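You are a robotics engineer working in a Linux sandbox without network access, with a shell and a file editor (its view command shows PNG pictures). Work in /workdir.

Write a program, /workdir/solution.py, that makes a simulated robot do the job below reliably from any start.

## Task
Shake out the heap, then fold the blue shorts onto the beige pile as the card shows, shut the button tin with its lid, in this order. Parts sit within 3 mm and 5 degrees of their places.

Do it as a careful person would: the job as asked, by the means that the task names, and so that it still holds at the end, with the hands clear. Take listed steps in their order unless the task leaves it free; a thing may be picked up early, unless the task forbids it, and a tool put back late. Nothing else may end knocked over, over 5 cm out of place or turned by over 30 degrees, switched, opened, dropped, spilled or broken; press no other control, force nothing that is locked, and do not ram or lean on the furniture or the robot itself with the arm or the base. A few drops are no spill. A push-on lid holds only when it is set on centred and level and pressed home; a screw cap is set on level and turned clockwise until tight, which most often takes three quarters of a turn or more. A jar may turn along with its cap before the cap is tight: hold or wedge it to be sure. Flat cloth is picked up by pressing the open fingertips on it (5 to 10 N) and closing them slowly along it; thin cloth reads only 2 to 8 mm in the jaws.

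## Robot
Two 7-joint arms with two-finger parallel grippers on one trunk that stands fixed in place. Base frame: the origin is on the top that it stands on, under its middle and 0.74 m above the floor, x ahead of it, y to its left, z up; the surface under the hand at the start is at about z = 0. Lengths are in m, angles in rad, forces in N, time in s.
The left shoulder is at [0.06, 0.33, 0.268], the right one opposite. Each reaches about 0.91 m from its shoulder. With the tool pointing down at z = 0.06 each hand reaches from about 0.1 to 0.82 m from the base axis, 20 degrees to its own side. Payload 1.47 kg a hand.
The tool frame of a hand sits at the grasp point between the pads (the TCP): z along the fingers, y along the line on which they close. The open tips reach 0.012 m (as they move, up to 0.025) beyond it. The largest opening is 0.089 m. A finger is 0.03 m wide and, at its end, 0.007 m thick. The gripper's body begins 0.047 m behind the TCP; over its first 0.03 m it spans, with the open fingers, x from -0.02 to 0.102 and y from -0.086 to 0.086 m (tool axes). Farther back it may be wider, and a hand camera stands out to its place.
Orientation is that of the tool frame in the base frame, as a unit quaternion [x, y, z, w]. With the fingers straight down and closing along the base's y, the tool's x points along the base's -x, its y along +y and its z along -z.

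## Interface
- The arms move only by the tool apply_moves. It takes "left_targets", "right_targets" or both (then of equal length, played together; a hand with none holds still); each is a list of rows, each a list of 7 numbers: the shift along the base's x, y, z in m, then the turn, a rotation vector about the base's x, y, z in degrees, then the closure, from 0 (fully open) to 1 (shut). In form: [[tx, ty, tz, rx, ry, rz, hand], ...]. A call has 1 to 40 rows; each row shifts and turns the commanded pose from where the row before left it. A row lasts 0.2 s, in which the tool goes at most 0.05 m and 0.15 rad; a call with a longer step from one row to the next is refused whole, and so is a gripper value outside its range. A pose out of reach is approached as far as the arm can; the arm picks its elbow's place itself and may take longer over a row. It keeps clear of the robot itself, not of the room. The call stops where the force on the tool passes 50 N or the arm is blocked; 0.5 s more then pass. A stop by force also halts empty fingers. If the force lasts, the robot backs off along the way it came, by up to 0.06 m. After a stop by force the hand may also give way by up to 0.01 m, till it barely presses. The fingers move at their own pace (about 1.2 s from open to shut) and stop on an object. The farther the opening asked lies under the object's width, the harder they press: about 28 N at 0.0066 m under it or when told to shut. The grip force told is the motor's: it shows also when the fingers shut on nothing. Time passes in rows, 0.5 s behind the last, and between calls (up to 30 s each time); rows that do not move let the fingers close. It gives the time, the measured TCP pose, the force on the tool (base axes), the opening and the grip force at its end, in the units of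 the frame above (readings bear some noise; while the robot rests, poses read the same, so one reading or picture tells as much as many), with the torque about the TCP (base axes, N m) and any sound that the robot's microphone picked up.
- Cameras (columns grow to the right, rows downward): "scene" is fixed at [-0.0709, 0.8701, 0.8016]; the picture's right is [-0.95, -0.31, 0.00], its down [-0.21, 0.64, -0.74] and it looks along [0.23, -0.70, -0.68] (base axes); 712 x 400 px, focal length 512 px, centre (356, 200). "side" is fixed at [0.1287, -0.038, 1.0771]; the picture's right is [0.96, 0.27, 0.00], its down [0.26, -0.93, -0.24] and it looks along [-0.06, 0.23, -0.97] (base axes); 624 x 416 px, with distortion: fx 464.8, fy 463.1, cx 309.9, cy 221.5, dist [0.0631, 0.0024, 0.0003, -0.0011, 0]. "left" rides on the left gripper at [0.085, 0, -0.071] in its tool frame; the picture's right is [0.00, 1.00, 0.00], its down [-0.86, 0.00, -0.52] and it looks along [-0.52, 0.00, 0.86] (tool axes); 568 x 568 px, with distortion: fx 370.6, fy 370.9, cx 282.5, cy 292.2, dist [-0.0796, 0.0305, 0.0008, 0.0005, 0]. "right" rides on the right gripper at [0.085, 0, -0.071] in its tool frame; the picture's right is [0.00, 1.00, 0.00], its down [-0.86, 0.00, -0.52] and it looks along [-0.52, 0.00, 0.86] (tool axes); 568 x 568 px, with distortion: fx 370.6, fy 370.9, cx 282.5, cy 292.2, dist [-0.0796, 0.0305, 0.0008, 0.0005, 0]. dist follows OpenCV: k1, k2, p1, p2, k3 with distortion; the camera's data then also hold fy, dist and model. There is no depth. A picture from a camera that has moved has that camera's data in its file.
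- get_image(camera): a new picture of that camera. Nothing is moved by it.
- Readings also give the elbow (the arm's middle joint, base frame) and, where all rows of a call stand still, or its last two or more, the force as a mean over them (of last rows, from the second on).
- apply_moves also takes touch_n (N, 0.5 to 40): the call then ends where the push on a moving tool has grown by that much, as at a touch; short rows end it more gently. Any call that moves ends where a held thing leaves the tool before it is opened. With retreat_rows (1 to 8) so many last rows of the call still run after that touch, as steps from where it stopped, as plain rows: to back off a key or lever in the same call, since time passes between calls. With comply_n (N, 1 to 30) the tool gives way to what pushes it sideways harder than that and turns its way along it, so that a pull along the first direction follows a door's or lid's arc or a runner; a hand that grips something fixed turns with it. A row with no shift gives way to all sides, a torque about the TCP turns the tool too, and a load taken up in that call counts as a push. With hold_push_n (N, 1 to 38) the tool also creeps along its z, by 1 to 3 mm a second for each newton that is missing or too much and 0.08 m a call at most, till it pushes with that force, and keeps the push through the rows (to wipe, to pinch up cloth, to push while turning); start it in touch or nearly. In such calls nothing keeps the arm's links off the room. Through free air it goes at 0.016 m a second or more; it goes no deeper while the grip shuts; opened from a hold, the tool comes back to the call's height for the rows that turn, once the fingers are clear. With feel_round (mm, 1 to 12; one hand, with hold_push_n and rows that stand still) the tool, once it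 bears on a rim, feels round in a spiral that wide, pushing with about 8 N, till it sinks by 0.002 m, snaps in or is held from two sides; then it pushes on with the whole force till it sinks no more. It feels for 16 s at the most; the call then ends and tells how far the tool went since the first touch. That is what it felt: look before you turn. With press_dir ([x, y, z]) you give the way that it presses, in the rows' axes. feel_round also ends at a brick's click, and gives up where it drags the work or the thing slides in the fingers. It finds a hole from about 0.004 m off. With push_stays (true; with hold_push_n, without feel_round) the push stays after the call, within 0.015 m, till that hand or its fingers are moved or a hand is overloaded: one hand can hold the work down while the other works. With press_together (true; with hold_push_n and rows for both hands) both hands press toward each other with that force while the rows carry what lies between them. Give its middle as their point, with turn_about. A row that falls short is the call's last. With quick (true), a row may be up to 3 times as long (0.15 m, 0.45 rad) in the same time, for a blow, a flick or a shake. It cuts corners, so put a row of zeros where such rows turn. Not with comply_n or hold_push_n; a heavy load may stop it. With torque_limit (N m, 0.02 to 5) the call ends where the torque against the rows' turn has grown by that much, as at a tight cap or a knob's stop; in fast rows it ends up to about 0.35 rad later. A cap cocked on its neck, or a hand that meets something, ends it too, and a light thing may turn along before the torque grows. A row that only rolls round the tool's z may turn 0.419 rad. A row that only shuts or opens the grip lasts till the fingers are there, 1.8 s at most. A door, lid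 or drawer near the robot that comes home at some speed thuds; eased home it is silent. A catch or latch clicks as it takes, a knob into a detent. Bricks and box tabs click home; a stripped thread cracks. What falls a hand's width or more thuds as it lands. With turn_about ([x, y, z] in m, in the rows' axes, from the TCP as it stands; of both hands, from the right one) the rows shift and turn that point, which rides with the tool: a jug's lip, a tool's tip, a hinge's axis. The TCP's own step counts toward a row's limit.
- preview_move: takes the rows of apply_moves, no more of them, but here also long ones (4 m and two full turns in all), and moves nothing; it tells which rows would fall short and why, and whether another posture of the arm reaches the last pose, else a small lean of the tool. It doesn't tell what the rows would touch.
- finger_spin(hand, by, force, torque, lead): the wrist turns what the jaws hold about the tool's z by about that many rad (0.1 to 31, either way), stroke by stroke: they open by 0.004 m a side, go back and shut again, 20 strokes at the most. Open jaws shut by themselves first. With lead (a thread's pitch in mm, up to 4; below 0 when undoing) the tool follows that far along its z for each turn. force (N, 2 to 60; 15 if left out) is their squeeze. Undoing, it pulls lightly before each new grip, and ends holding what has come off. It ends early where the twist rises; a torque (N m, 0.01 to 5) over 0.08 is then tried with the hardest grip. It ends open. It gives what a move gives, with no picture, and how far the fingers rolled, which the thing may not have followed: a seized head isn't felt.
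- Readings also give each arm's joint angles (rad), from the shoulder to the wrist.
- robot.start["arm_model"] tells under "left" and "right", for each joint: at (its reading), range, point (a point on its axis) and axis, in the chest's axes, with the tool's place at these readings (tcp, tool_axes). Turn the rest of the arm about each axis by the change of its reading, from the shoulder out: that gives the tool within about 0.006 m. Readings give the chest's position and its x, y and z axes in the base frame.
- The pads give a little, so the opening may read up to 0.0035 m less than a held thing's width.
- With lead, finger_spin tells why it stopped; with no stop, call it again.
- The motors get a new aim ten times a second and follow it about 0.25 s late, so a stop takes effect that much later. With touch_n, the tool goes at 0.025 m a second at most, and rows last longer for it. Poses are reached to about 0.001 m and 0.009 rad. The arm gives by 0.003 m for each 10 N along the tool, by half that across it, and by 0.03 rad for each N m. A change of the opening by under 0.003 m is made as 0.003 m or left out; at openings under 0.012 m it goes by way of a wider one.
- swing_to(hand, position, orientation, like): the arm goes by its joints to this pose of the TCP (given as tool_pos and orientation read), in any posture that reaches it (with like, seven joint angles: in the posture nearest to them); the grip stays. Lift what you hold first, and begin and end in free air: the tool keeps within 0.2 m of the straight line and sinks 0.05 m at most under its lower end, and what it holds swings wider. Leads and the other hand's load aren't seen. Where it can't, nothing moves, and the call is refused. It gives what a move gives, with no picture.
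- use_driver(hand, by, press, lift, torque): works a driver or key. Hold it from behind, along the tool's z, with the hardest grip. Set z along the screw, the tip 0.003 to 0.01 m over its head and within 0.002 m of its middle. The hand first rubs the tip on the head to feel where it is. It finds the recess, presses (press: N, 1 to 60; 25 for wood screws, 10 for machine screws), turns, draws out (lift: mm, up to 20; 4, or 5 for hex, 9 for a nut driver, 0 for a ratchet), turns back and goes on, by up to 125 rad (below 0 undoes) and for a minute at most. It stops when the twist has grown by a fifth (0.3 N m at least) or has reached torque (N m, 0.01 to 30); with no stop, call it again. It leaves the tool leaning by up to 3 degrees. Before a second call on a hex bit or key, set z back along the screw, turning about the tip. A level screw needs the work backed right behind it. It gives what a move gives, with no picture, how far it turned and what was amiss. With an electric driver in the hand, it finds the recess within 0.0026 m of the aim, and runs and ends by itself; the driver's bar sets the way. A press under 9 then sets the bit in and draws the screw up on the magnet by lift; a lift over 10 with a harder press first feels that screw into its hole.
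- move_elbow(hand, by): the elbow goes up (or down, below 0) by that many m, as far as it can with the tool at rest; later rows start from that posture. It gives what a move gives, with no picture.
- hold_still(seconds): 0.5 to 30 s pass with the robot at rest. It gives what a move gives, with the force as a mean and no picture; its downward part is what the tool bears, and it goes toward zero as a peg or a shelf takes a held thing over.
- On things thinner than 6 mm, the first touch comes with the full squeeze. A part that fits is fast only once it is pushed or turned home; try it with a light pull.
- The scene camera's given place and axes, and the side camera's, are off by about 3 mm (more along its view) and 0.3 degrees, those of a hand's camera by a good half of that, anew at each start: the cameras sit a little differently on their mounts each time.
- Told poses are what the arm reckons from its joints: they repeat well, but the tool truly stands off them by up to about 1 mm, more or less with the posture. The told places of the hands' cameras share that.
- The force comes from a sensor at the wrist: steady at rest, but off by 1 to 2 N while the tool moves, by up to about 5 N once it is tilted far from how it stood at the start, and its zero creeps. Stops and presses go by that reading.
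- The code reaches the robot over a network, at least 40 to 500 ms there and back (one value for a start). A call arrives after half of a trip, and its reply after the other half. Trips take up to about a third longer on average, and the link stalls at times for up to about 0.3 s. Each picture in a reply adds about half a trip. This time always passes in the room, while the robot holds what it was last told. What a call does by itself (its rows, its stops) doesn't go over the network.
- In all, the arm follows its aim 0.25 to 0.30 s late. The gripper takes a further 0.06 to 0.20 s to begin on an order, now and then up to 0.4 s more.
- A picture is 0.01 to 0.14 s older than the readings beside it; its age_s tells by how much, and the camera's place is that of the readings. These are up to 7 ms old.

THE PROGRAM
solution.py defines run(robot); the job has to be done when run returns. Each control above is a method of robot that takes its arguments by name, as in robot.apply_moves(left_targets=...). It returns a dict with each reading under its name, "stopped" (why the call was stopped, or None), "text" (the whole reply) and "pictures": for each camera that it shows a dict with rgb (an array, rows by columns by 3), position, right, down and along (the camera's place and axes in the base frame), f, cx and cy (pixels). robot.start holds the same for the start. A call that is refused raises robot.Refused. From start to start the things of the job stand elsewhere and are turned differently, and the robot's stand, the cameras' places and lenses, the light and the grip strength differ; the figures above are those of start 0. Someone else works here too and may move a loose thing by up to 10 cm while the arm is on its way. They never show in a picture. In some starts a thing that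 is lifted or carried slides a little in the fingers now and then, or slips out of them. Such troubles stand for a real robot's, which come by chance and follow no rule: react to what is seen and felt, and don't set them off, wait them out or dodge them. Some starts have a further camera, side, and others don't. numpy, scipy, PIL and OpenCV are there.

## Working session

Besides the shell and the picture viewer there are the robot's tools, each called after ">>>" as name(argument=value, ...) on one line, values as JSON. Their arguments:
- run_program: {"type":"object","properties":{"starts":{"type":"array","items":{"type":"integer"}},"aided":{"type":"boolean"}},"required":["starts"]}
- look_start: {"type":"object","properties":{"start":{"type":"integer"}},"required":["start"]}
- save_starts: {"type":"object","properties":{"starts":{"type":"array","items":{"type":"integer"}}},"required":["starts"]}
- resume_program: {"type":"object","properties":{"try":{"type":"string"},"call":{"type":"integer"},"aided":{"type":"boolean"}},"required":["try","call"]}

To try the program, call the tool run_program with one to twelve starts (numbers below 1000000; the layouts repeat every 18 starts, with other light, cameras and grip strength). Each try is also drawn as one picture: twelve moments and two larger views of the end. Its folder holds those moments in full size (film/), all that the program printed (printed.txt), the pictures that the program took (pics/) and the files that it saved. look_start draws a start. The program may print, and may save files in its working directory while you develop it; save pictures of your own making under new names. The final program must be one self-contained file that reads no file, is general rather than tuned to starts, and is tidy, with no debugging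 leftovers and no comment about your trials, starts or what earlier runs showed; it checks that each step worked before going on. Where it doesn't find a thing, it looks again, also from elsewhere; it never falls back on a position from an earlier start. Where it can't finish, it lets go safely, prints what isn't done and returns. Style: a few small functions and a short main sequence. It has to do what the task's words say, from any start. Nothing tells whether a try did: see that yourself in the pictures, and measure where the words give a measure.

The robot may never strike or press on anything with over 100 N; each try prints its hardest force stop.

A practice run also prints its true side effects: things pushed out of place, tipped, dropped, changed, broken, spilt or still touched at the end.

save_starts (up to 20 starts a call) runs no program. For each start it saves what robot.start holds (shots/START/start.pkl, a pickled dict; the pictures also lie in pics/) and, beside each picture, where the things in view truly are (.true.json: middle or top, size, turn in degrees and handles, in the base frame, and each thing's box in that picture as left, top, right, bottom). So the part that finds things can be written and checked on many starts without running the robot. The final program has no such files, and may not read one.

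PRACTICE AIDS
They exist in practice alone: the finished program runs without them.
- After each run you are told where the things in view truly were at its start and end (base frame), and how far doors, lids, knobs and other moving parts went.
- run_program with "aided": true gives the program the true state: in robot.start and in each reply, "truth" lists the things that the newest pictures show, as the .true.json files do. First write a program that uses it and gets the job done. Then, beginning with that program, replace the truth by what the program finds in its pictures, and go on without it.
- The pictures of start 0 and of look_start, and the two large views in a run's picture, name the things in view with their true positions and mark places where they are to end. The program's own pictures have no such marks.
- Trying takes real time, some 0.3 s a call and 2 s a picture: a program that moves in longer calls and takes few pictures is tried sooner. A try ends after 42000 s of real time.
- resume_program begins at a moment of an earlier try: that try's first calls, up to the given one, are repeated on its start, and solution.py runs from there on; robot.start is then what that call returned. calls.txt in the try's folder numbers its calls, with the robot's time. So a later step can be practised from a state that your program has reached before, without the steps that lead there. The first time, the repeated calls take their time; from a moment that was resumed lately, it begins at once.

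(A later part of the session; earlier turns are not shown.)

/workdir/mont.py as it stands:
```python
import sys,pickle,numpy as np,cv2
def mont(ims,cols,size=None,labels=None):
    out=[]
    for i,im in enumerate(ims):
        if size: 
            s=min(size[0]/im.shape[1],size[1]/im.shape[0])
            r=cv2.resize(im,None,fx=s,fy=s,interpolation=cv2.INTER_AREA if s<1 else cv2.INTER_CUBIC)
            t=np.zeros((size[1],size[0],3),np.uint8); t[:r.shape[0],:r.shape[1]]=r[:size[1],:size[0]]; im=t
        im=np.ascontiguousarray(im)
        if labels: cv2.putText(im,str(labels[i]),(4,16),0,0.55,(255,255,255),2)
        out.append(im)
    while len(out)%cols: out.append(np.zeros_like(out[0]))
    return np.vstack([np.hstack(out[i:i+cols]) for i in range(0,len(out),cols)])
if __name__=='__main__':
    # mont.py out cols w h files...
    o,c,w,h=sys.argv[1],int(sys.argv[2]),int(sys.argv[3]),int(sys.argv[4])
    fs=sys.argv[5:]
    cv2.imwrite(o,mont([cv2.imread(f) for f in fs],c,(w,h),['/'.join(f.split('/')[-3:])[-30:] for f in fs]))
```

View /workdir/v/sc0.png

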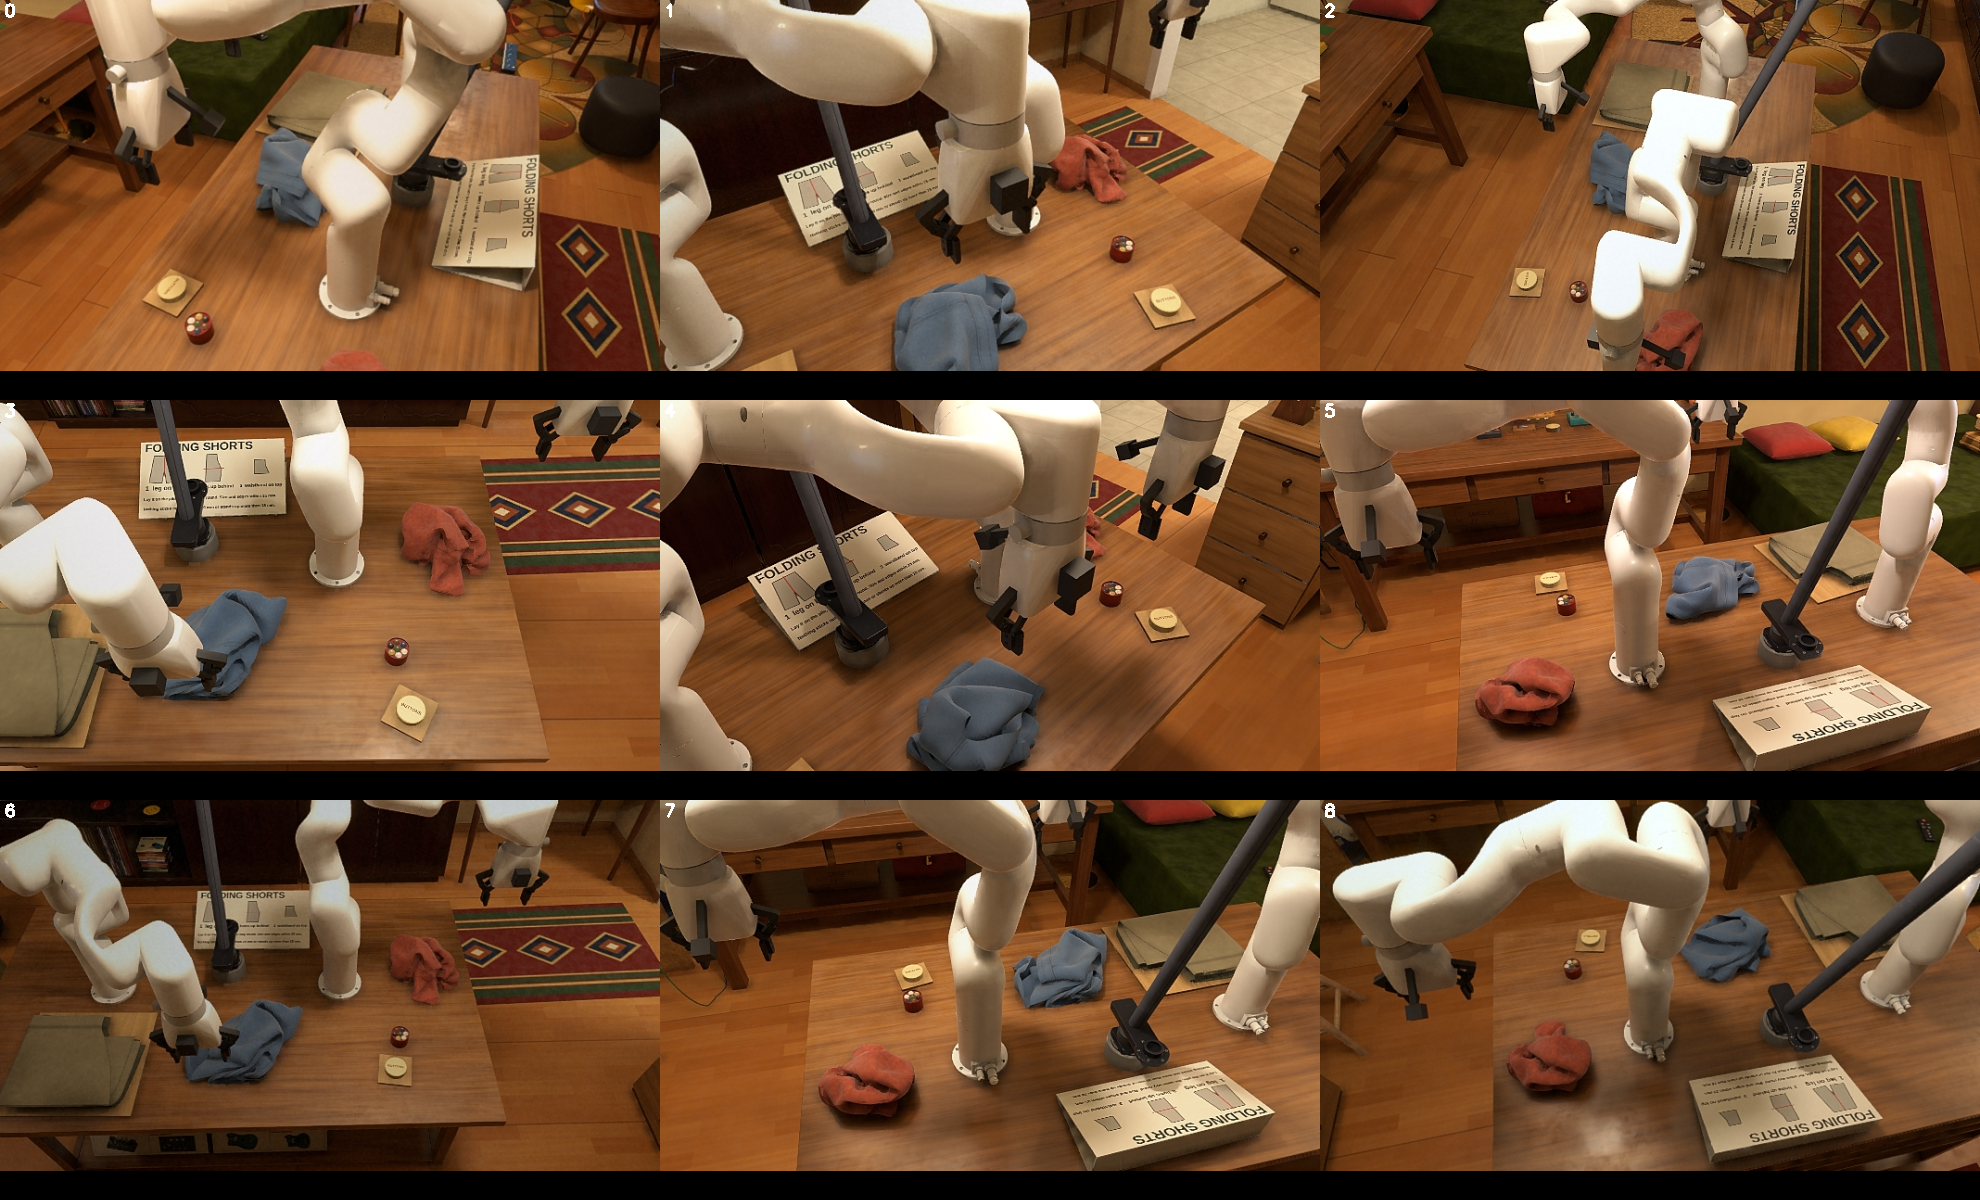

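View /workdir/v/sc9.png

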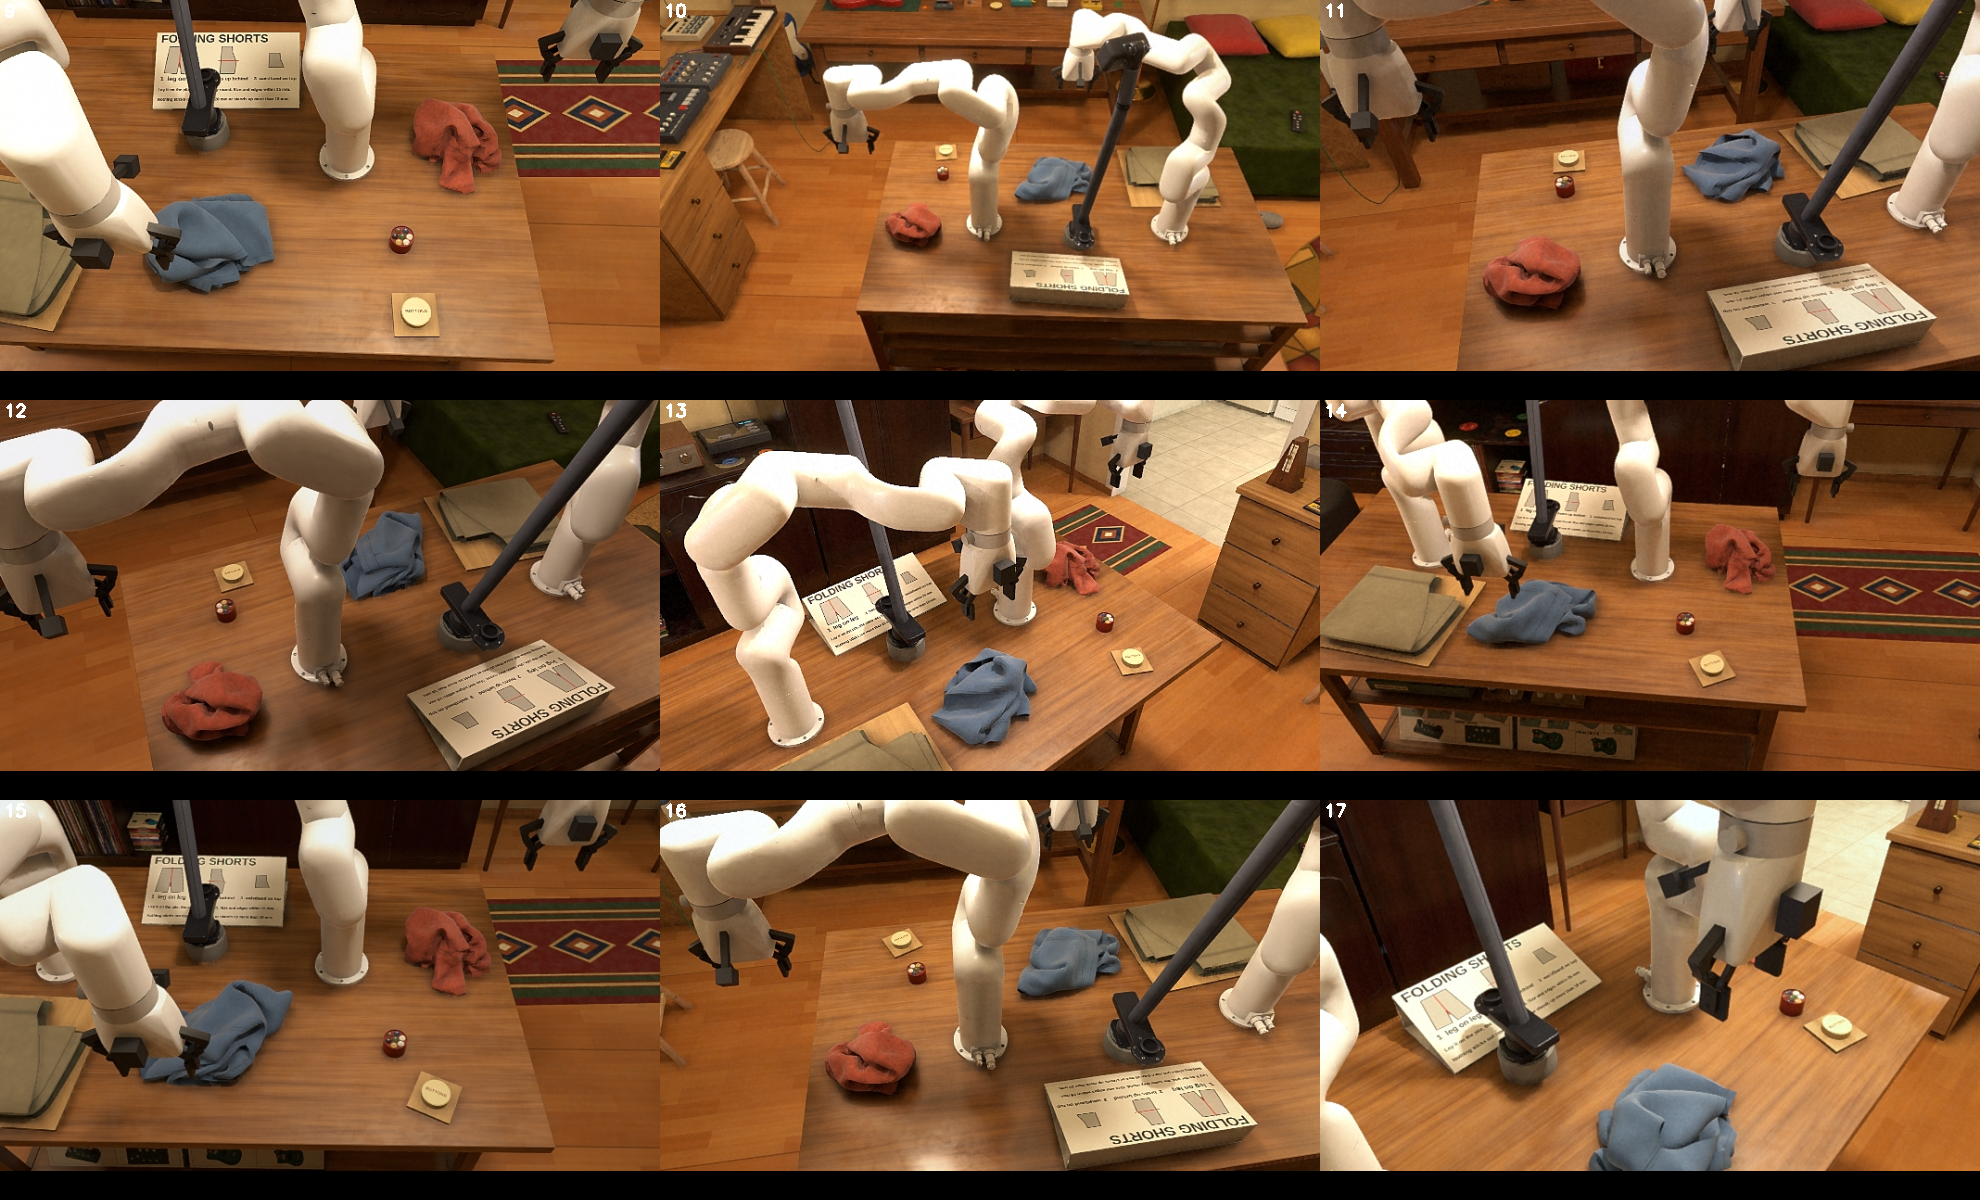

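```bash
cd /workdir; cat > lib.py <<'E'
import pickle,json,glob,numpy as np,cv2
from mont import mont
def proj(p,P):
    P=np.asarray(P,float); d=P-np.asarray(p['position'])
    x=d@np.asarray(p['right']);y=d@np.asarray(p['down']);z=d@np.asarray(p['along'])
    z=np.where(z<1e-3,1e-3,z)
    x=x/z;y=y/z
    if 'dist' in p:
        k1,k2,p1,p2,k3=p['dist']; r=np.minimum(x*x+y*y,4); s=1+k1*r+k2*r*r+k3*r**3
        x,y=x*s+2*p1*x*y+p2*(r+2*x*x), y*s+p1*(r+2*y*y)+2*p2*x*y
    return np.stack([p['cx']+p['f']*x,p['cy']+p.get('fy',p['f'])*y],-1)
def ortho(p,x0,x1,y0,y1,res=0.001,z=0.0):
    # picture: up = +x, left = +y
    xs=np.arange(x1,x0,-res); ys=np.arange(y1,y0,-res)
    X,Y=np.meshgrid(xs,ys,indexing='ij')
    uv=proj(p,np.stack([X,Y,np.full_like(X,z)],-1)).astype(np.float32)
    return cv2.remap(p['rgb'],uv[...,0],uv[...,1],cv2.INTER_CUBIC)
def loadpic(f):
    p=json.load(open(f[:-4]+'.json')); p['rgb']=cv2.imread(f)[:,:,::-1].copy(); return p
def starts(n=18): return [pickle.load(open(f'shots/{i}/start.pkl','rb')) for i in range(n)]
E
python3 - <<'E'
from lib import *
S=starts()
for i in range(18):
    t=json.load(open(f'shots/{i}/pics/000_scene.true.json'))['things']
    print(i,S[i]['left_tool_pos'],S[i]['left_orientation'],S[i]['right_tool_pos'],S[i]['right_orientation'],S[i]['chest position'])
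    for x in t: 
        x.pop('box',None); print('    ',x)
a=[cv2.resize(S[3]['pictures']['scene']['rgb'][30:140,140:320,::-1],None,fx=5,fy=5,interpolation=cv2.INTER_CUBIC),
cv2.resize(S[9]['pictures']['scene']['rgb'][20:130,155:335,::-1],None,fx=5,fy=5,interpolation=cv2.INTER_CUBIC),
cv2.resize(np.rot90(S[0]['pictures']['scene']['rgb'][155:325,460:590,::-1]),None,fx=5,fy=5,interpolation=cv2.INTER_CUBIC),
cv2.resize(np.rot90(S[7]['pictures']['scene']['rgb'][270:400,420:670,::-1],2),None,fx=4,fy=4,interpolation=cv2.INTER_CUBIC)]
cv2.imwrite('v/card.png',mont(a,2,(900,600)))
cv2.imwrite('v/side.png',mont([ortho(s['pictures']['side'],-0.3,0.55,-0.7,0.8,0.0025)[:,:,::-1] for s in S],3,None,list(range(18))))
E
```

```text
0 [0.339, 0.4129, 0.3458] [0.0, 1.0, 0.0, -0.001] [0.3897, 0.0367, 0.3567] [0.0, 1.0, 0.0, 0.0] [-0.0001, 0.0001, 0.2682]
     {'name': 'blue shorts', 'centre': [0.283, 0.048, 0.029], 'corners': [[0.189, -0.01, 0.029], [0.385, -0.102, 0.038], [0.335, 0.183, 0.011], [0.184, 0.184, 0.003]], 'top_z': 0.088, 'own_corners': [[0.33, 0.019, 0.001], [0.309, 0.113, 0.001], [0.295, 0.149, 0.036], [0.327, 0.046, 0.003]], 'lies_open': 0.2, 'neck': [0.265, 0.134, 0.042]}
     {'name': 'red button tin', 'centre': [0.3, 0.502, 0.018], 'size': [0.048, 0.048, 0.036], 'yaw': 54.0, 'tilt': 0, 'foot_top_z': [0.0, 0.036]}
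     {'name': 'button tin lid', 'centre': [0.396, 0.44, 0.016], 'size': [0.055, 0.055, 0.016], 'yaw': 83.0, 'tilt': 0, 'foot_top_z': [0.008, 0.025]}
     {'name': 'lid mat', 'centre': [0.396, 0.44, 0.004], 'size': [0.085, 0.085, 0.008], 'yaw': 83.0, 'tilt': 0, 'foot_top_z': [0.0, 0.008]}
1 [0.0689, 0.7303, 0.3569] [0.0, 1.0, 0.0, 0.0] [0.3849, 0.0705, 0.355] [0.0, 1.0, 0.0, 0.0] [0.0, -0.0, 0.268]
     {'name': 'blue shorts', 'centre': [0.283, 0.048, 0.029], 'corners': [[0.189, -0.01, 0.029], [0.385, -0.102, 0.038], [0.335, 0.182, 0.011], [0.184, 0.184, 0.003]], 'top_z': 0.088, 'own_corners': [[0.33, 0.018, 0.001], [0.31, 0.113, 0.001], [0.295, 0.149, 0.036], [0.327, 0.046, 0.003]], 'lies_open': 0.2, 'neck': [0.266, 0.133, 0.042]}
     {'name': 'red button tin', 'centre': [0.28, 0.463, 0.018], 'size': [0.048, 0.048, 0.036], 'yaw': 74.0, 'tilt': 0, 'foot_top_z': [0.0, 0.036]}
     {'name': 'button tin lid', 'centre': [0.424, 0.44, 0.016], 'size': [0.055, 0.055, 0.016], 'yaw': 74.0, 'tilt': 0, 'foot_top_z': [0.008, 0.025]}
     {'name': 'red band t-shirt', 'centre': [0.023, 0.573, 0.037], 'corners': [[-0.013, 0.479, 0.075], [0.149, 0.586, 0.005], [0.055, 0.684, 0.003], [-0.058, 0.563, 0.069]], 'top_z': 0.111, 'own_corners': [[-0.036, 0.547, 0.001], [0.015, 0.594, 0.001], [0.129, 0.561, 0.006], [0.049, 0.532, 0.001]], 'lies_open': 0.16, 'neck': [0.035, 0.559, 0.076]}
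2 [0.0687, 0.7304, 0.334] [0.0, 1.0, 0.001, 0.0] [0.4545, 0.0853, 0.2665] [0.0, 1.0, -0.001, 0.0] [-0.0, -0.0, 0.268]
     {'name': 'blue shorts', 'centre': [0.283, 0.048, 0.029], 'corners': [[0.189, -0.01, 0.029], [0.385, -0.102, 0.038], [0.335, 0.183, 0.011], [0.184, 0.184, 0.003]], 'top_z': 0.088, 'own_corners': [[0.33, 0.019, 0.001], [0.309, 0.113, 0.001], [0.295, 0.149, 0.036], [0.327, 0.046, 0.003]], 'lies_open': 0.2, 'neck': [0.265, 0.134, 0.042]}
     {'name': 'red button tin', 'centre': [0.279, 0.472, 0.018], 'size': [0.048, 0.048, 0.036], 'yaw': 106.0, 'tilt': 0, 'foot_top_z': [0.0, 0.036]}
     {'name': 'button tin lid', 'centre': [0.428, 0.473, 0.016], 'size': [0.055, 0.055, 0.016], 'yaw': 102.0, 'tilt': 0, 'foot_top_z': [0.008, 0.025]}
     {'name': 'red band t-shirt', 'centre': [0.023, 0.573, 0.037], 'corners': [[-0.014, 0.479, 0.075], [0.149, 0.586, 0.005], [0.055, 0.684, 0.003], [-0.059, 0.563, 0.069]], 'top_z': 0.111, 'own_corners': [[-0.036, 0.547, 0.001], [0.014, 0.594, 0.001], [0.128, 0.561, 0.006], [0.049, 0.532, 0.001]], 'lies_open': 0.16, 'neck': [0.035, 0.559, 0.076]}
3 [0.0689, 0.7307, 0.3514] [0.001, 1.0, 0.001, 0.0] [0.454, 0.0903, 0.2784] [-0.001, 1.0, 0.0, 0.0] [-0.0, -0.0001, 0.268]
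     {'name': 'blue shorts', 'centre': [0.277, 0.072, 0.029], 'corners': [[0.225, -0.063, 0.011], [0.376, -0.064, 0.003], [0.371, 0.13, 0.029], [0.175, 0.222, 0.038]], 'top_z': 0.088, 'own_corners': [[0.23, 0.101, 0.001], [0.251, 0.007, 0.001], [0.265, -0.029, 0.036], [0.233, 0.074, 0.003]], 'lies_open': 0.2, 'neck': [0.295, -0.014, 0.042]}
     {'name': 'red button tin', 'centre': [0.289, 0.449, 0.018], 'size': [0.048, 0.048, 0.036], 'yaw': 63.0, 'tilt': 0, 'foot_top_z': [0.0, 0.036]}
     {'name': 'button tin lid', 'centre': [0.411, 0.467, 0.016], 'size': [0.055, 0.055, 0.016], 'yaw': 61.0, 'tilt': 0, 'foot_top_z': [0.008, 0.025]}
     {'name': 'red band t-shirt', 'centre': [0.023, 0.573, 0.037], 'corners': [[-0.013, 0.479, 0.075], [0.149, 0.586, 0.005], [0.055, 0.684, 0.003], [-0.058, 0.563, 0.069]], 'top_z': 0.111, 'own_corners': [[-0.036, 0.547, 0.001], [0.015, 0.594, 0.001], [0.129, 0.561, 0.006], [0.049, 0.532, 0.001]], 'lies_open': 0.16, 'neck': [0.035, 0.559, 0.076]}
4 [0.3658, 0.3889, 0.3233] [0.001, 1.0, 0.0, 0.0] [0.3848, 0.0718, 0.3272] [0.0, 1.0, 0.0, 0.0] [0.0, 0.0001, 0.2679]
     {'name': 'blue shorts', 'centre': [0.285, 0.035, 0.031], 'corners': [[0.24, -0.07, 0.002], [0.382, -0.022, 0.026], [0.323, 0.188, 0.014], [0.202, 0.157, 0.012]], 'top_z': 0.112, 'own_corners': [[0.333, 0.024, 0.001], [0.321, 0.154, 0.002], [0.218, 0.158, 0.006], [0.196, 0.008, 0.004]], 'lies_open': 0.18, 'neck': [0.26, 0.102, 0.001]}
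     {'name': 'red button tin', 'centre': [0.253, 0.478, 0.018], 'size': [0.048, 0.048, 0.036], 'yaw': 66.0, 'tilt': 0, 'foot_top_z': [0.0, 0.036]}
     {'name': 'button tin lid', 'centre': [0.374, 0.494, 0.016], 'size': [0.055, 0.055, 0.016], 'yaw': 59.0, 'tilt': 0, 'foot_top_z': [0.008, 0.025]}
     {'name': 'lid mat', 'centre': [0.374, 0.494, 0.004], 'size': [0.085, 0.085, 0.008], 'yaw': 59.0, 'tilt': 0, 'foot_top_z': [0.0, 0.008]}
5 [0.0683, 0.7304, 0.3528] [0.0, 1.0, 0.0, 0.0] [0.4628, 0.0055, 0.3622] [0.0, 1.0, 0.0, 0.0] [-0.0, -0.0, 0.2681]
     {'name': 'blue shorts', 'centre': [0.277, 0.072, 0.029], 'corners': [[0.225, -0.063, 0.011], [0.376, -0.064, 0.003], [0.371, 0.13, 0.029], [0.175, 0.222, 0.038]], 'top_z': 0.088, 'own_corners': [[0.23, 0.101, 0.001], [0.251, 0.007, 0.001], [0.265, -0.029, 0.036], [0.233, 0.074, 0.003]], 'lies_open': 0.2, 'neck': [0.295, -0.014, 0.042]}
     {'name': 'red button tin', 'centre': [0.3, 0.454, 0.018], 'size': [0.048, 0.048, 0.036], 'yaw': 117.0, 'tilt': 0, 'foot_top_z': [0.0, 0.036]}
     {'name': 'button tin lid', 'centre': [0.425, 0.48, 0.016], 'size': [0.055, 0.055, 0.016], 'yaw': 87.0, 'tilt': 0, 'foot_top_z': [0.008, 0.025]}
     {'name': 'red band t-shirt', 'centre': [0.023, 0.573, 0.037], 'corners': [[-0.014, 0.479, 0.075], [0.149, 0.586, 0.005], [0.055, 0.684, 0.003], [-0.059, 0.563, 0.069]], 'top_z': 0.111, 'own_corners': [[-0.036, 0.547, 0.001], [0.014, 0.594, 0.001], [0.128, 0.561, 0.006], [0.049, 0.532, 0.001]], 'lies_open': 0.16, 'neck': [0.035, 0.559, 0.076]}
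6 [0.0693, 0.7298, 0.3274] [0.002, 1.0, -0.001, 0.0] [0.4619, 0.0303, 0.2741] [-0.001, 1.0, -0.002, 0.001] [-0.0001, 0.0001, 0.2681]
     {'name': 'blue shorts', 'centre': [0.277, 0.072, 0.029], 'corners': [[0.225, -0.063, 0.011], [0.376, -0.064, 0.003], [0.371, 0.13, 0.029], [0.175, 0.222, 0.038]], 'top_z': 0.088, 'own_corners': [[0.23, 0.101, 0.001], [0.251, 0.007, 0.001], [0.265, -0.029, 0.036], [0.233, 0.074, 0.003]], 'lies_open': 0.2, 'neck': [0.295, -0.014, 0.042]}
     {'name': 'red button tin', 'centre': [0.263, 0.483, 0.018], 'size': [0.048, 0.048, 0.036], 'yaw': 94.0, 'tilt': 0, 'foot_top_z': [0.0, 0.036]}
     {'name': 'button tin lid', 'centre': [0.355, 0.462, 0.016], 'size': [0.055, 0.055, 0.016], 'yaw': 82.0, 'tilt': 0, 'foot_top_z': [0.008, 0.025]}
     {'name': 'red band t-shirt', 'centre': [0.023, 0.573, 0.037], 'corners': [[-0.013, 0.479, 0.075], [0.149, 0.586, 0.005], [0.055, 0.684, 0.003], [-0.058, 0.563, 0.069]], 'top_z': 0.111, 'own_corners': [[-0.036, 0.547, 0.001], [0.015, 0.594, 0.001], [0.129, 0.561, 0.006], [0.049, 0.532, 0.001]], 'lies_open': 0.16, 'neck': [0.035, 0.559, 0.076]}
7 [0.069, 0.7303, 0.3677] [0.0, 1.0, 0.0, 0.001] [0.3847, 0.0731, 0.3533] [0.0, 1.0, 0.0, 0.0] [-0.0001, 0.0001, 0.2682]
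     {'name': 'blue shorts', 'centre': [0.283, 0.048, 0.029], 'corners': [[0.189, -0.01, 0.029], [0.385, -0.102, 0.038], [0.335, 0.182, 0.011], [0.184, 0.184, 0.003]], 'top_z': 0.088, 'own_corners': [[0.33, 0.018, 0.001], [0.31, 0.113, 0.001], [0.295, 0.149, 0.036], [0.327, 0.046, 0.003]], 'lies_open': 0.2, 'neck': [0.266, 0.133, 0.042]}
     {'name': 'red button tin', 'centre': [0.257, 0.46, 0.018], 'size': [0.048, 0.048, 0.036], 'yaw': 69.0, 'tilt': 0, 'foot_top_z': [0.0, 0.036]}
     {'name': 'button tin lid', 'centre': [0.367, 0.451, 0.016], 'size': [0.055, 0.055, 0.016], 'yaw': 100.0, 'tilt': 0, 'foot_top_z': [0.008, 0.025]}
     {'name': 'red band t-shirt', 'centre': [0.023, 0.573, 0.037], 'corners': [[-0.013, 0.479, 0.075], [0.149, 0.586, 0.005], [0.055, 0.684, 0.003], [-0.058, 0.563, 0.069]], 'top_z': 0.111, 'own_corners': [[-0.036, 0.547, 0.001], [0.015, 0.594, 0.001], [0.129, 0.561, 0.006], [0.049, 0.532, 0.001]], 'lies_open': 0.16, 'neck': [0.035, 0.559, 0.076]}
8 [0.0684, 0.7303, 0.289] [0.001, 1.0, 0.001, -0.001] [0.4608, 0.0428, 0.2663] [0.0, 1.0, 0.0, 0.0] [0.0, 0.0, 0.2679]
     {'name': 'blue shorts', 'centre': [0.285, 0.035, 0.031], 'corners': [[0.24, -0.07, 0.002], [0.382, -0.022, 0.026], [0.323, 0.188, 0.014], [0.202, 0.157, 0.012]], 'top_z': 0.112, 'own_corners': [[0.333, 0.023, 0.001], [0.321, 0.154, 0.002], [0.218, 0.158, 0.006], [0.196, 0.008, 0.004]], 'lies_open': 0.18, 'neck': [0.26, 0.102, 0.001]}
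     {'name': 'red button tin', 'centre': [0.295, 0.497, 0.018], 'size': [0.048, 0.048, 0.036], 'yaw': 83.0, 'tilt': 0, 'foot_top_z': [0.0, 0.036]}
     {'name': 'button tin lid', 'centre': [0.401, 0.433, 0.016], 'size': [0.055, 0.055, 0.016], 'yaw': 76.0, 'tilt': 0, 'foot_top_z': [0.008, 0.025]}
     {'name': 'red band t-shirt', 'centre': [0.023, 0.573, 0.037], 'corners': [[-0.013, 0.479, 0.075], [0.149, 0.586, 0.005], [0.055, 0.684, 0.003], [-0.058, 0.563, 0.069]], 'top_z': 0.111, 'own_corners': [[-0.036, 0.547, 0.001], [0.015, 0.594, 0.001], [0.129, 0.561, 0.006], [0.049, 0.532, 0.001]], 'lies_open': 0.16, 'neck': [0.035, 0.559, 0.076]}
9 [0.0683, 0.7303, 0.2962] [0.0, 1.0, 0.0, 0.0] [0.4614, 0.0321, 0.3189] [0.0, 1.0, 0.0, 0.0] [0.0001, -0.0001, 0.2681]
     {'name': 'blue shorts', 'centre': [0.285, 0.035, 0.031], 'corners': [[0.24, -0.07, 0.002], [0.382, -0.022, 0.026], [0.323, 0.188, 0.014], [0.202, 0.157, 0.012]], 'top_z': 0.112, 'own_corners': [[0.333, 0.023, 0.001], [0.321, 0.154, 0.002], [0.218, 0.158, 0.006], [0.196, 0.008, 0.004]], 'lies_open': 0.18, 'neck': [0.26, 0.102, 0.001]}
     {'name': 'red button tin', 'centre': [0.273, 0.445, 0.018], 'size': [0.048, 0.048, 0.036], 'yaw': 90.0, 'tilt': 0, 'foot_top_z': [0.0, 0.036]}
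     {'name': 'button tin lid', 'centre': [0.424, 0.466, 0.016], 'size': [0.055, 0.055, 0.016], 'yaw': 92.0, 'tilt': 0, 'foot_top_z': [0.008, 0.025]}
     {'name': 'red band t-shirt', 'centre': [0.023, 0.573, 0.037], 'corners': [[-0.013, 0.479, 0.075], [0.149, 0.586, 0.005], [0.055, 0.684, 0.003], [-0.058, 0.563, 0.069]], 'top_z': 0.111, 'own_corners': [[-0.036, 0.547, 0.001], [0.015, 0.594, 0.001], [0.129, 0.561, 0.006], [0.049, 0.532, 0.001]], 'lies_open': 0.16, 'neck': [0.035, 0.559, 0.076]}
10 [0.0683, 0.7305, 0.3479] [0.001, 1.0, 0.0, 0.0] [0.3908, 0.021, 0.3623] [0.0, 1.0, 0.0, 0.0] [-0.0002, 0.0, 0.268]
     {'name': 'blue shorts', 'centre': [0.277, 0.072, 0.029], 'corners': [[0.225, -0.063, 0.011], [0.376, -0.064, 0.003], [0.371, 0.13, 0.029], [0.175, 0.222, 0.038]], 'top_z': 0.088, 'own_corners': [[0.23, 0.101, 0.001], [0.251, 0.007, 0.001], [0.265, -0.029, 0.036], [0.233, 0.074, 0.003]], 'lies_open': 0.2, 'neck': [0.295, -0.014, 0.042]}
     {'name': 'red button tin', 'centre': [0.292, 0.499, 0.018], 'size': [0.048, 0.048, 0.036], 'yaw': 74.0, 'tilt': 0, 'foot_top_z': [0.0, 0.036]}
     {'name': 'button tin lid', 'centre': [0.428, 0.5, 0.016], 'size': [0.055, 0.055, 0.016], 'yaw': 100.0, 'tilt': 0, 'foot_top_z': [0.008, 0.025]}
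     {'name': 'red band t-shirt', 'centre': [0.023, 0.573, 0.037], 'corners': [[-0.013, 0.479, 0.075], [0.149, 0.586, 0.005], [0.055, 0.684, 0.003], [-0.058, 0.563, 0.069]], 'top_z': 0.111, 'own_corners': [[-0.036, 0.547, 0.001], [0.015, 0.594, 0.001], [0.129, 0.561, 0.006], [0.049, 0.532, 0.001]], 'lies_open': 0.16, 'neck': [0.035, 0.559, 0.076]}
11 [0.0686, 0.7309, 0.3705] [0.001, 1.0, 0.002, 0.0] [0.3865, 0.0605, 0.3119] [0.0, 1.0, 0.0, 0.0] [-0.0, -0.0, 0.2678]
     {'name': 'blue shorts', 'centre': [0.285, 0.035, 0.031], 'corners': [[0.24, -0.07, 0.002], [0.382, -0.022, 0.026], [0.323, 0.188, 0.014], [0.202, 0.157, 0.012]], 'top_z': 0.112, 'own_corners': [[0.333, 0.023, 0.001], [0.321, 0.154, 0.002], [0.218, 0.158, 0.006], [0.196, 0.008, 0.004]], 'lies_open': 0.18, 'neck': [0.26, 0.102, 0.001]}
     {'name': 'red button tin', 'centre': [0.293, 0.498, 0.018], 'size': [0.048, 0.048, 0.036], 'yaw': 107.0, 'tilt': 0, 'foot_top_z': [0.0, 0.036]}
     {'name': 'button tin lid', 'centre': [0.411, 0.481, 0.016], 'size': [0.055, 0.055, 0.016], 'yaw': 86.0, 'tilt': 0, 'foot_top_z': [0.008, 0.025]}
     {'name': 'red band t-shirt', 'centre': [0.023, 0.573, 0.037], 'corners': [[-0.013, 0.479, 0.075], [0.149, 0.586, 0.005], [0.055, 0.684, 0.003], [-0.058, 0.563, 0.069]], 'top_z': 0.111, 'own_corners': [[-0.036, 0.547, 0.001], [0.015, 0.594, 0.001], [0.129, 0.561, 0.006], [0.049, 0.532, 0.001]], 'lies_open': 0.16, 'neck': [0.035, 0.559, 0.076]}
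12 [0.0693, 0.7306, 0.348] [0.002, 1.0, 0.0, 0.0] [0.3869, 0.0591, 0.3151] [0.0, 1.0, 0.0, 0.0] [-0.0001, 0.0, 0.2679]
     {'name': 'blue shorts', 'centre': [0.283, 0.048, 0.029], 'corners': [[0.189, -0.01, 0.029], [0.385, -0.102, 0.038], [0.335, 0.182, 0.011], [0.184, 0.184, 0.003]], 'top_z': 0.088, 'own_corners': [[0.33, 0.018, 0.001], [0.31, 0.113, 0.001], [0.295, 0.149, 0.036], [0.327, 0.046, 0.003]], 'lies_open': 0.2, 'neck': [0.266, 0.133, 0.042]}
     {'name': 'red button tin', 'centre': [0.263, 0.492, 0.018], 'size': [0.048, 0.048, 0.036], 'yaw': 114.0, 'tilt': 0, 'foot_top_z': [0.0, 0.036]}
     {'name': 'button tin lid', 'centre': [0.378, 0.444, 0.016], 'size': [0.055, 0.055, 0.016], 'yaw': 90.0, 'tilt': 0, 'foot_top_z': [0.008, 0.025]}
     {'name': 'red band t-shirt', 'centre': [0.023, 0.573, 0.037], 'corners': [[-0.013, 0.479, 0.075], [0.149, 0.586, 0.005], [0.055, 0.684, 0.003], [-0.058, 0.563, 0.069]], 'top_z': 0.111, 'own_corners': [[-0.036, 0.547, 0.001], [0.015, 0.594, 0.001], [0.129, 0.561, 0.006], [0.049, 0.532, 0.001]], 'lies_open': 0.16, 'neck': [0.035, 0.559, 0.076]}
13 [0.0688, 0.7305, 0.3158] [0.001, 1.0, 0.0, 0.001] [0.3175, 0.0434, 0.3674] [0.0, 1.0, 0.0, 0.0] [-0.0, -0.0, 0.268]
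     {'name': 'blue shorts', 'centre': [0.275, 0.085, 0.031], 'corners': [[0.237, -0.069, 0.014], [0.358, -0.038, 0.012], [0.32, 0.19, 0.002], [0.178, 0.142, 0.026]], 'top_z': 0.112, 'own_corners': [[0.227, 0.096, 0.001], [0.239, -0.034, 0.002], [0.342, -0.038, 0.006], [0.364, 0.112, 0.004]], 'lies_open': 0.18, 'neck': [0.3, 0.018, 0.001]}
     {'name': 'red button tin', 'centre': [0.265, 0.492, 0.018], 'size': [0.048, 0.048, 0.036], 'yaw': 96.0, 'tilt': 0, 'foot_top_z': [0.0, 0.036]}
     {'name': 'button tin lid', 'centre': [0.402, 0.45, 0.016], 'size': [0.055, 0.055, 0.016], 'yaw': 64.0, 'tilt': 0, 'foot_top_z': [0.008, 0.025]}
     {'name': 'red band t-shirt', 'centre': [0.023, 0.573, 0.037], 'corners': [[-0.013, 0.479, 0.075], [0.149, 0.586, 0.005], [0.055, 0.684, 0.003], [-0.058, 0.563, 0.069]], 'top_z': 0.111, 'own_corners': [[-0.036, 0.547, 0.001], [0.015, 0.594, 0.001], [0.129, 0.561, 0.006], [0.049, 0.532, 0.001]], 'lies_open': 0.16, 'neck': [0.035, 0.559, 0.076]}
14 [0.0688, 0.73, 0.2928] [0.0, 1.0, -0.001, 0.0] [0.4617, 0.0376, 0.2629] [0.0, 1.0, 0.0, 0.001] [-0.0, -0.0001, 0.2681]
     {'name': 'blue shorts', 'centre': [0.283, 0.048, 0.029], 'corners': [[0.189, -0.01, 0.029], [0.385, -0.102, 0.038], [0.335, 0.182, 0.011], [0.184, 0.184, 0.003]], 'top_z': 0.088, 'own_corners': [[0.33, 0.018, 0.001], [0.31, 0.113, 0.001], [0.295, 0.149, 0.036], [0.327, 0.046, 0.003]], 'lies_open': 0.2, 'neck': [0.266, 0.133, 0.042]}
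     {'name': 'red button tin', 'centre': [0.29, 0.437, 0.018], 'size': [0.048, 0.048, 0.036], 'yaw': 92.0, 'tilt': 0, 'foot_top_z': [0.0, 0.036]}
     {'name': 'button tin lid', 'centre': [0.417, 0.505, 0.016], 'size': [0.055, 0.055, 0.016], 'yaw': 117.0, 'tilt': 0, 'foot_top_z': [0.008, 0.025]}
     {'name': 'red band t-shirt', 'centre': [0.023, 0.573, 0.037], 'corners': [[-0.013, 0.479, 0.075], [0.149, 0.586, 0.005], [0.055, 0.684, 0.003], [-0.058, 0.563, 0.069]], 'top_z': 0.111, 'own_corners': [[-0.036, 0.547, 0.001], [0.015, 0.594, 0.001], [0.129, 0.561, 0.006], [0.049, 0.532, 0.001]], 'lies_open': 0.16, 'neck': [0.035, 0.559, 0.076]}
15 [0.0689, 0.7304, 0.3107] [0.0, 1.0, 0.0, 0.0] [0.494, 0.0613, 0.2638] [0.0, 1.0, 0.001, -0.001] [-0.0001, 0.0001, 0.2679]
     {'name': 'blue shorts', 'centre': [0.277, 0.072, 0.029], 'corners': [[0.225, -0.063, 0.011], [0.376, -0.064, 0.003], [0.371, 0.13, 0.029], [0.175, 0.222, 0.038]], 'top_z': 0.088, 'own_corners': [[0.23, 0.101, 0.001], [0.251, 0.007, 0.001], [0.265, -0.029, 0.036], [0.233, 0.074, 0.003]], 'lies_open': 0.2, 'neck': [0.295, -0.014, 0.042]}
     {'name': 'red button tin', 'centre': [0.29, 0.439, 0.018], 'size': [0.048, 0.048, 0.036], 'yaw': 104.0, 'tilt': 0, 'foot_top_z': [0.0, 0.036]}
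     {'name': 'button tin lid', 'centre': [0.404, 0.509, 0.016], 'size': [0.055, 0.055, 0.016], 'yaw': 65.0, 'tilt': 0, 'foot_top_z': [0.008, 0.025]}
     {'name': 'red band t-shirt', 'centre': [0.023, 0.573, 0.037], 'corners': [[-0.013, 0.479, 0.075], [0.149, 0.586, 0.005], [0.055, 0.684, 0.003], [-0.058, 0.563, 0.069]], 'top_z': 0.111, 'own_corners': [[-0.036, 0.547, 0.001], [0.015, 0.594, 0.001], [0.129, 0.561, 0.006], [0.049, 0.532, 0.001]], 'lies_open': 0.16, 'neck': [0.035, 0.559, 0.076]}
16 [0.0682, 0.7304, 0.2971] [0.0, 1.0, 0.0, 0.0] [0.3842, 0.0744, 0.3015] [0.001, 1.0, 0.0, 0.0] [0.0, 0.0001, 0.2681]
     {'name': 'blue shorts', 'centre': [0.277, 0.072, 0.029], 'corners': [[0.225, -0.063, 0.011], [0.376, -0.064, 0.003], [0.371, 0.13, 0.029], [0.175, 0.222, 0.038]], 'top_z': 0.088, 'own_corners': [[0.23, 0.101, 0.001], [0.251, 0.007, 0.001], [0.265, -0.029, 0.036], [0.233, 0.074, 0.003]], 'lies_open': 0.2, 'neck': [0.295, -0.014, 0.042]}
     {'name': 'red button tin', 'centre': [0.28, 0.468, 0.018], 'size': [0.048, 0.048, 0.036], 'yaw': 98.0, 'tilt': 0, 'foot_top_z': [0.0, 0.036]}
     {'name': 'button tin lid', 'centre': [0.415, 0.505, 0.016], 'size': [0.055, 0.055, 0.016], 'yaw': 115.0, 'tilt': 0, 'foot_top_z': [0.008, 0.025]}
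     {'name': 'red band t-shirt', 'centre': [0.023, 0.573, 0.037], 'corners': [[-0.014, 0.479, 0.075], [0.149, 0.586, 0.005], [0.055, 0.684, 0.003], [-0.059, 0.563, 0.069]], 'top_z': 0.111, 'own_corners': [[-0.036, 0.547, 0.001], [0.014, 0.594, 0.001], [0.128, 0.561, 0.006], [0.049, 0.532, 0.001]], 'lies_open': 0.16, 'neck': [0.035, 0.559, 0.076]}
17 [0.069, 0.7303, 0.3523] [0.0, 1.0, 0.0, 0.001] [0.3895, 0.0411, 0.3634] [0.001, 1.0, 0.0, 0.001] [-0.0001, 0.0001, 0.2682]
     {'name': 'blue shorts', 'centre': [0.285, 0.035, 0.031], 'corners': [[0.24, -0.07, 0.002], [0.382, -0.022, 0.026], [0.323, 0.188, 0.014], [0.202, 0.157, 0.012]], 'top_z': 0.112, 'own_corners': [[0.333, 0.023, 0.001], [0.321, 0.154, 0.002], [0.218, 0.158, 0.006], [0.196, 0.008, 0.004]], 'lies_open': 0.18, 'neck': [0.26, 0.102, 0.001]}
     {'name': 'red button tin', 'centre': [0.271, 0.456, 0.018], 'size': [0.048, 0.048, 0.036], 'yaw': 98.0, 'tilt': 0, 'foot_top_z': [0.0, 0.036]}
     {'name': 'button tin lid', 'centre': [0.37, 0.451, 0.016], 'size': [0.055, 0.055, 0.016], 'yaw': 74.0, 'tilt': 0, 'foot_top_z': [0.008, 0.025]}
     {'name': 'red band t-shirt', 'centre': [0.023, 0.573, 0.037], 'corners': [[-0.013, 0.479, 0.075], [0.149, 0.586, 0.005], [0.055, 0.684, 0.003], [-0.058, 0.563, 0.069]], 'top_z': 0.111, 'own_corners': [[-0.036, 0.547, 0.001], [0.015, 0.594, 0.001], [0.129, 0.561, 0.006], [0.049, 0.532, 0.001]], 'lies_open': 0.16, 'neck': [0.035, 0.559, 0.076]}
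```

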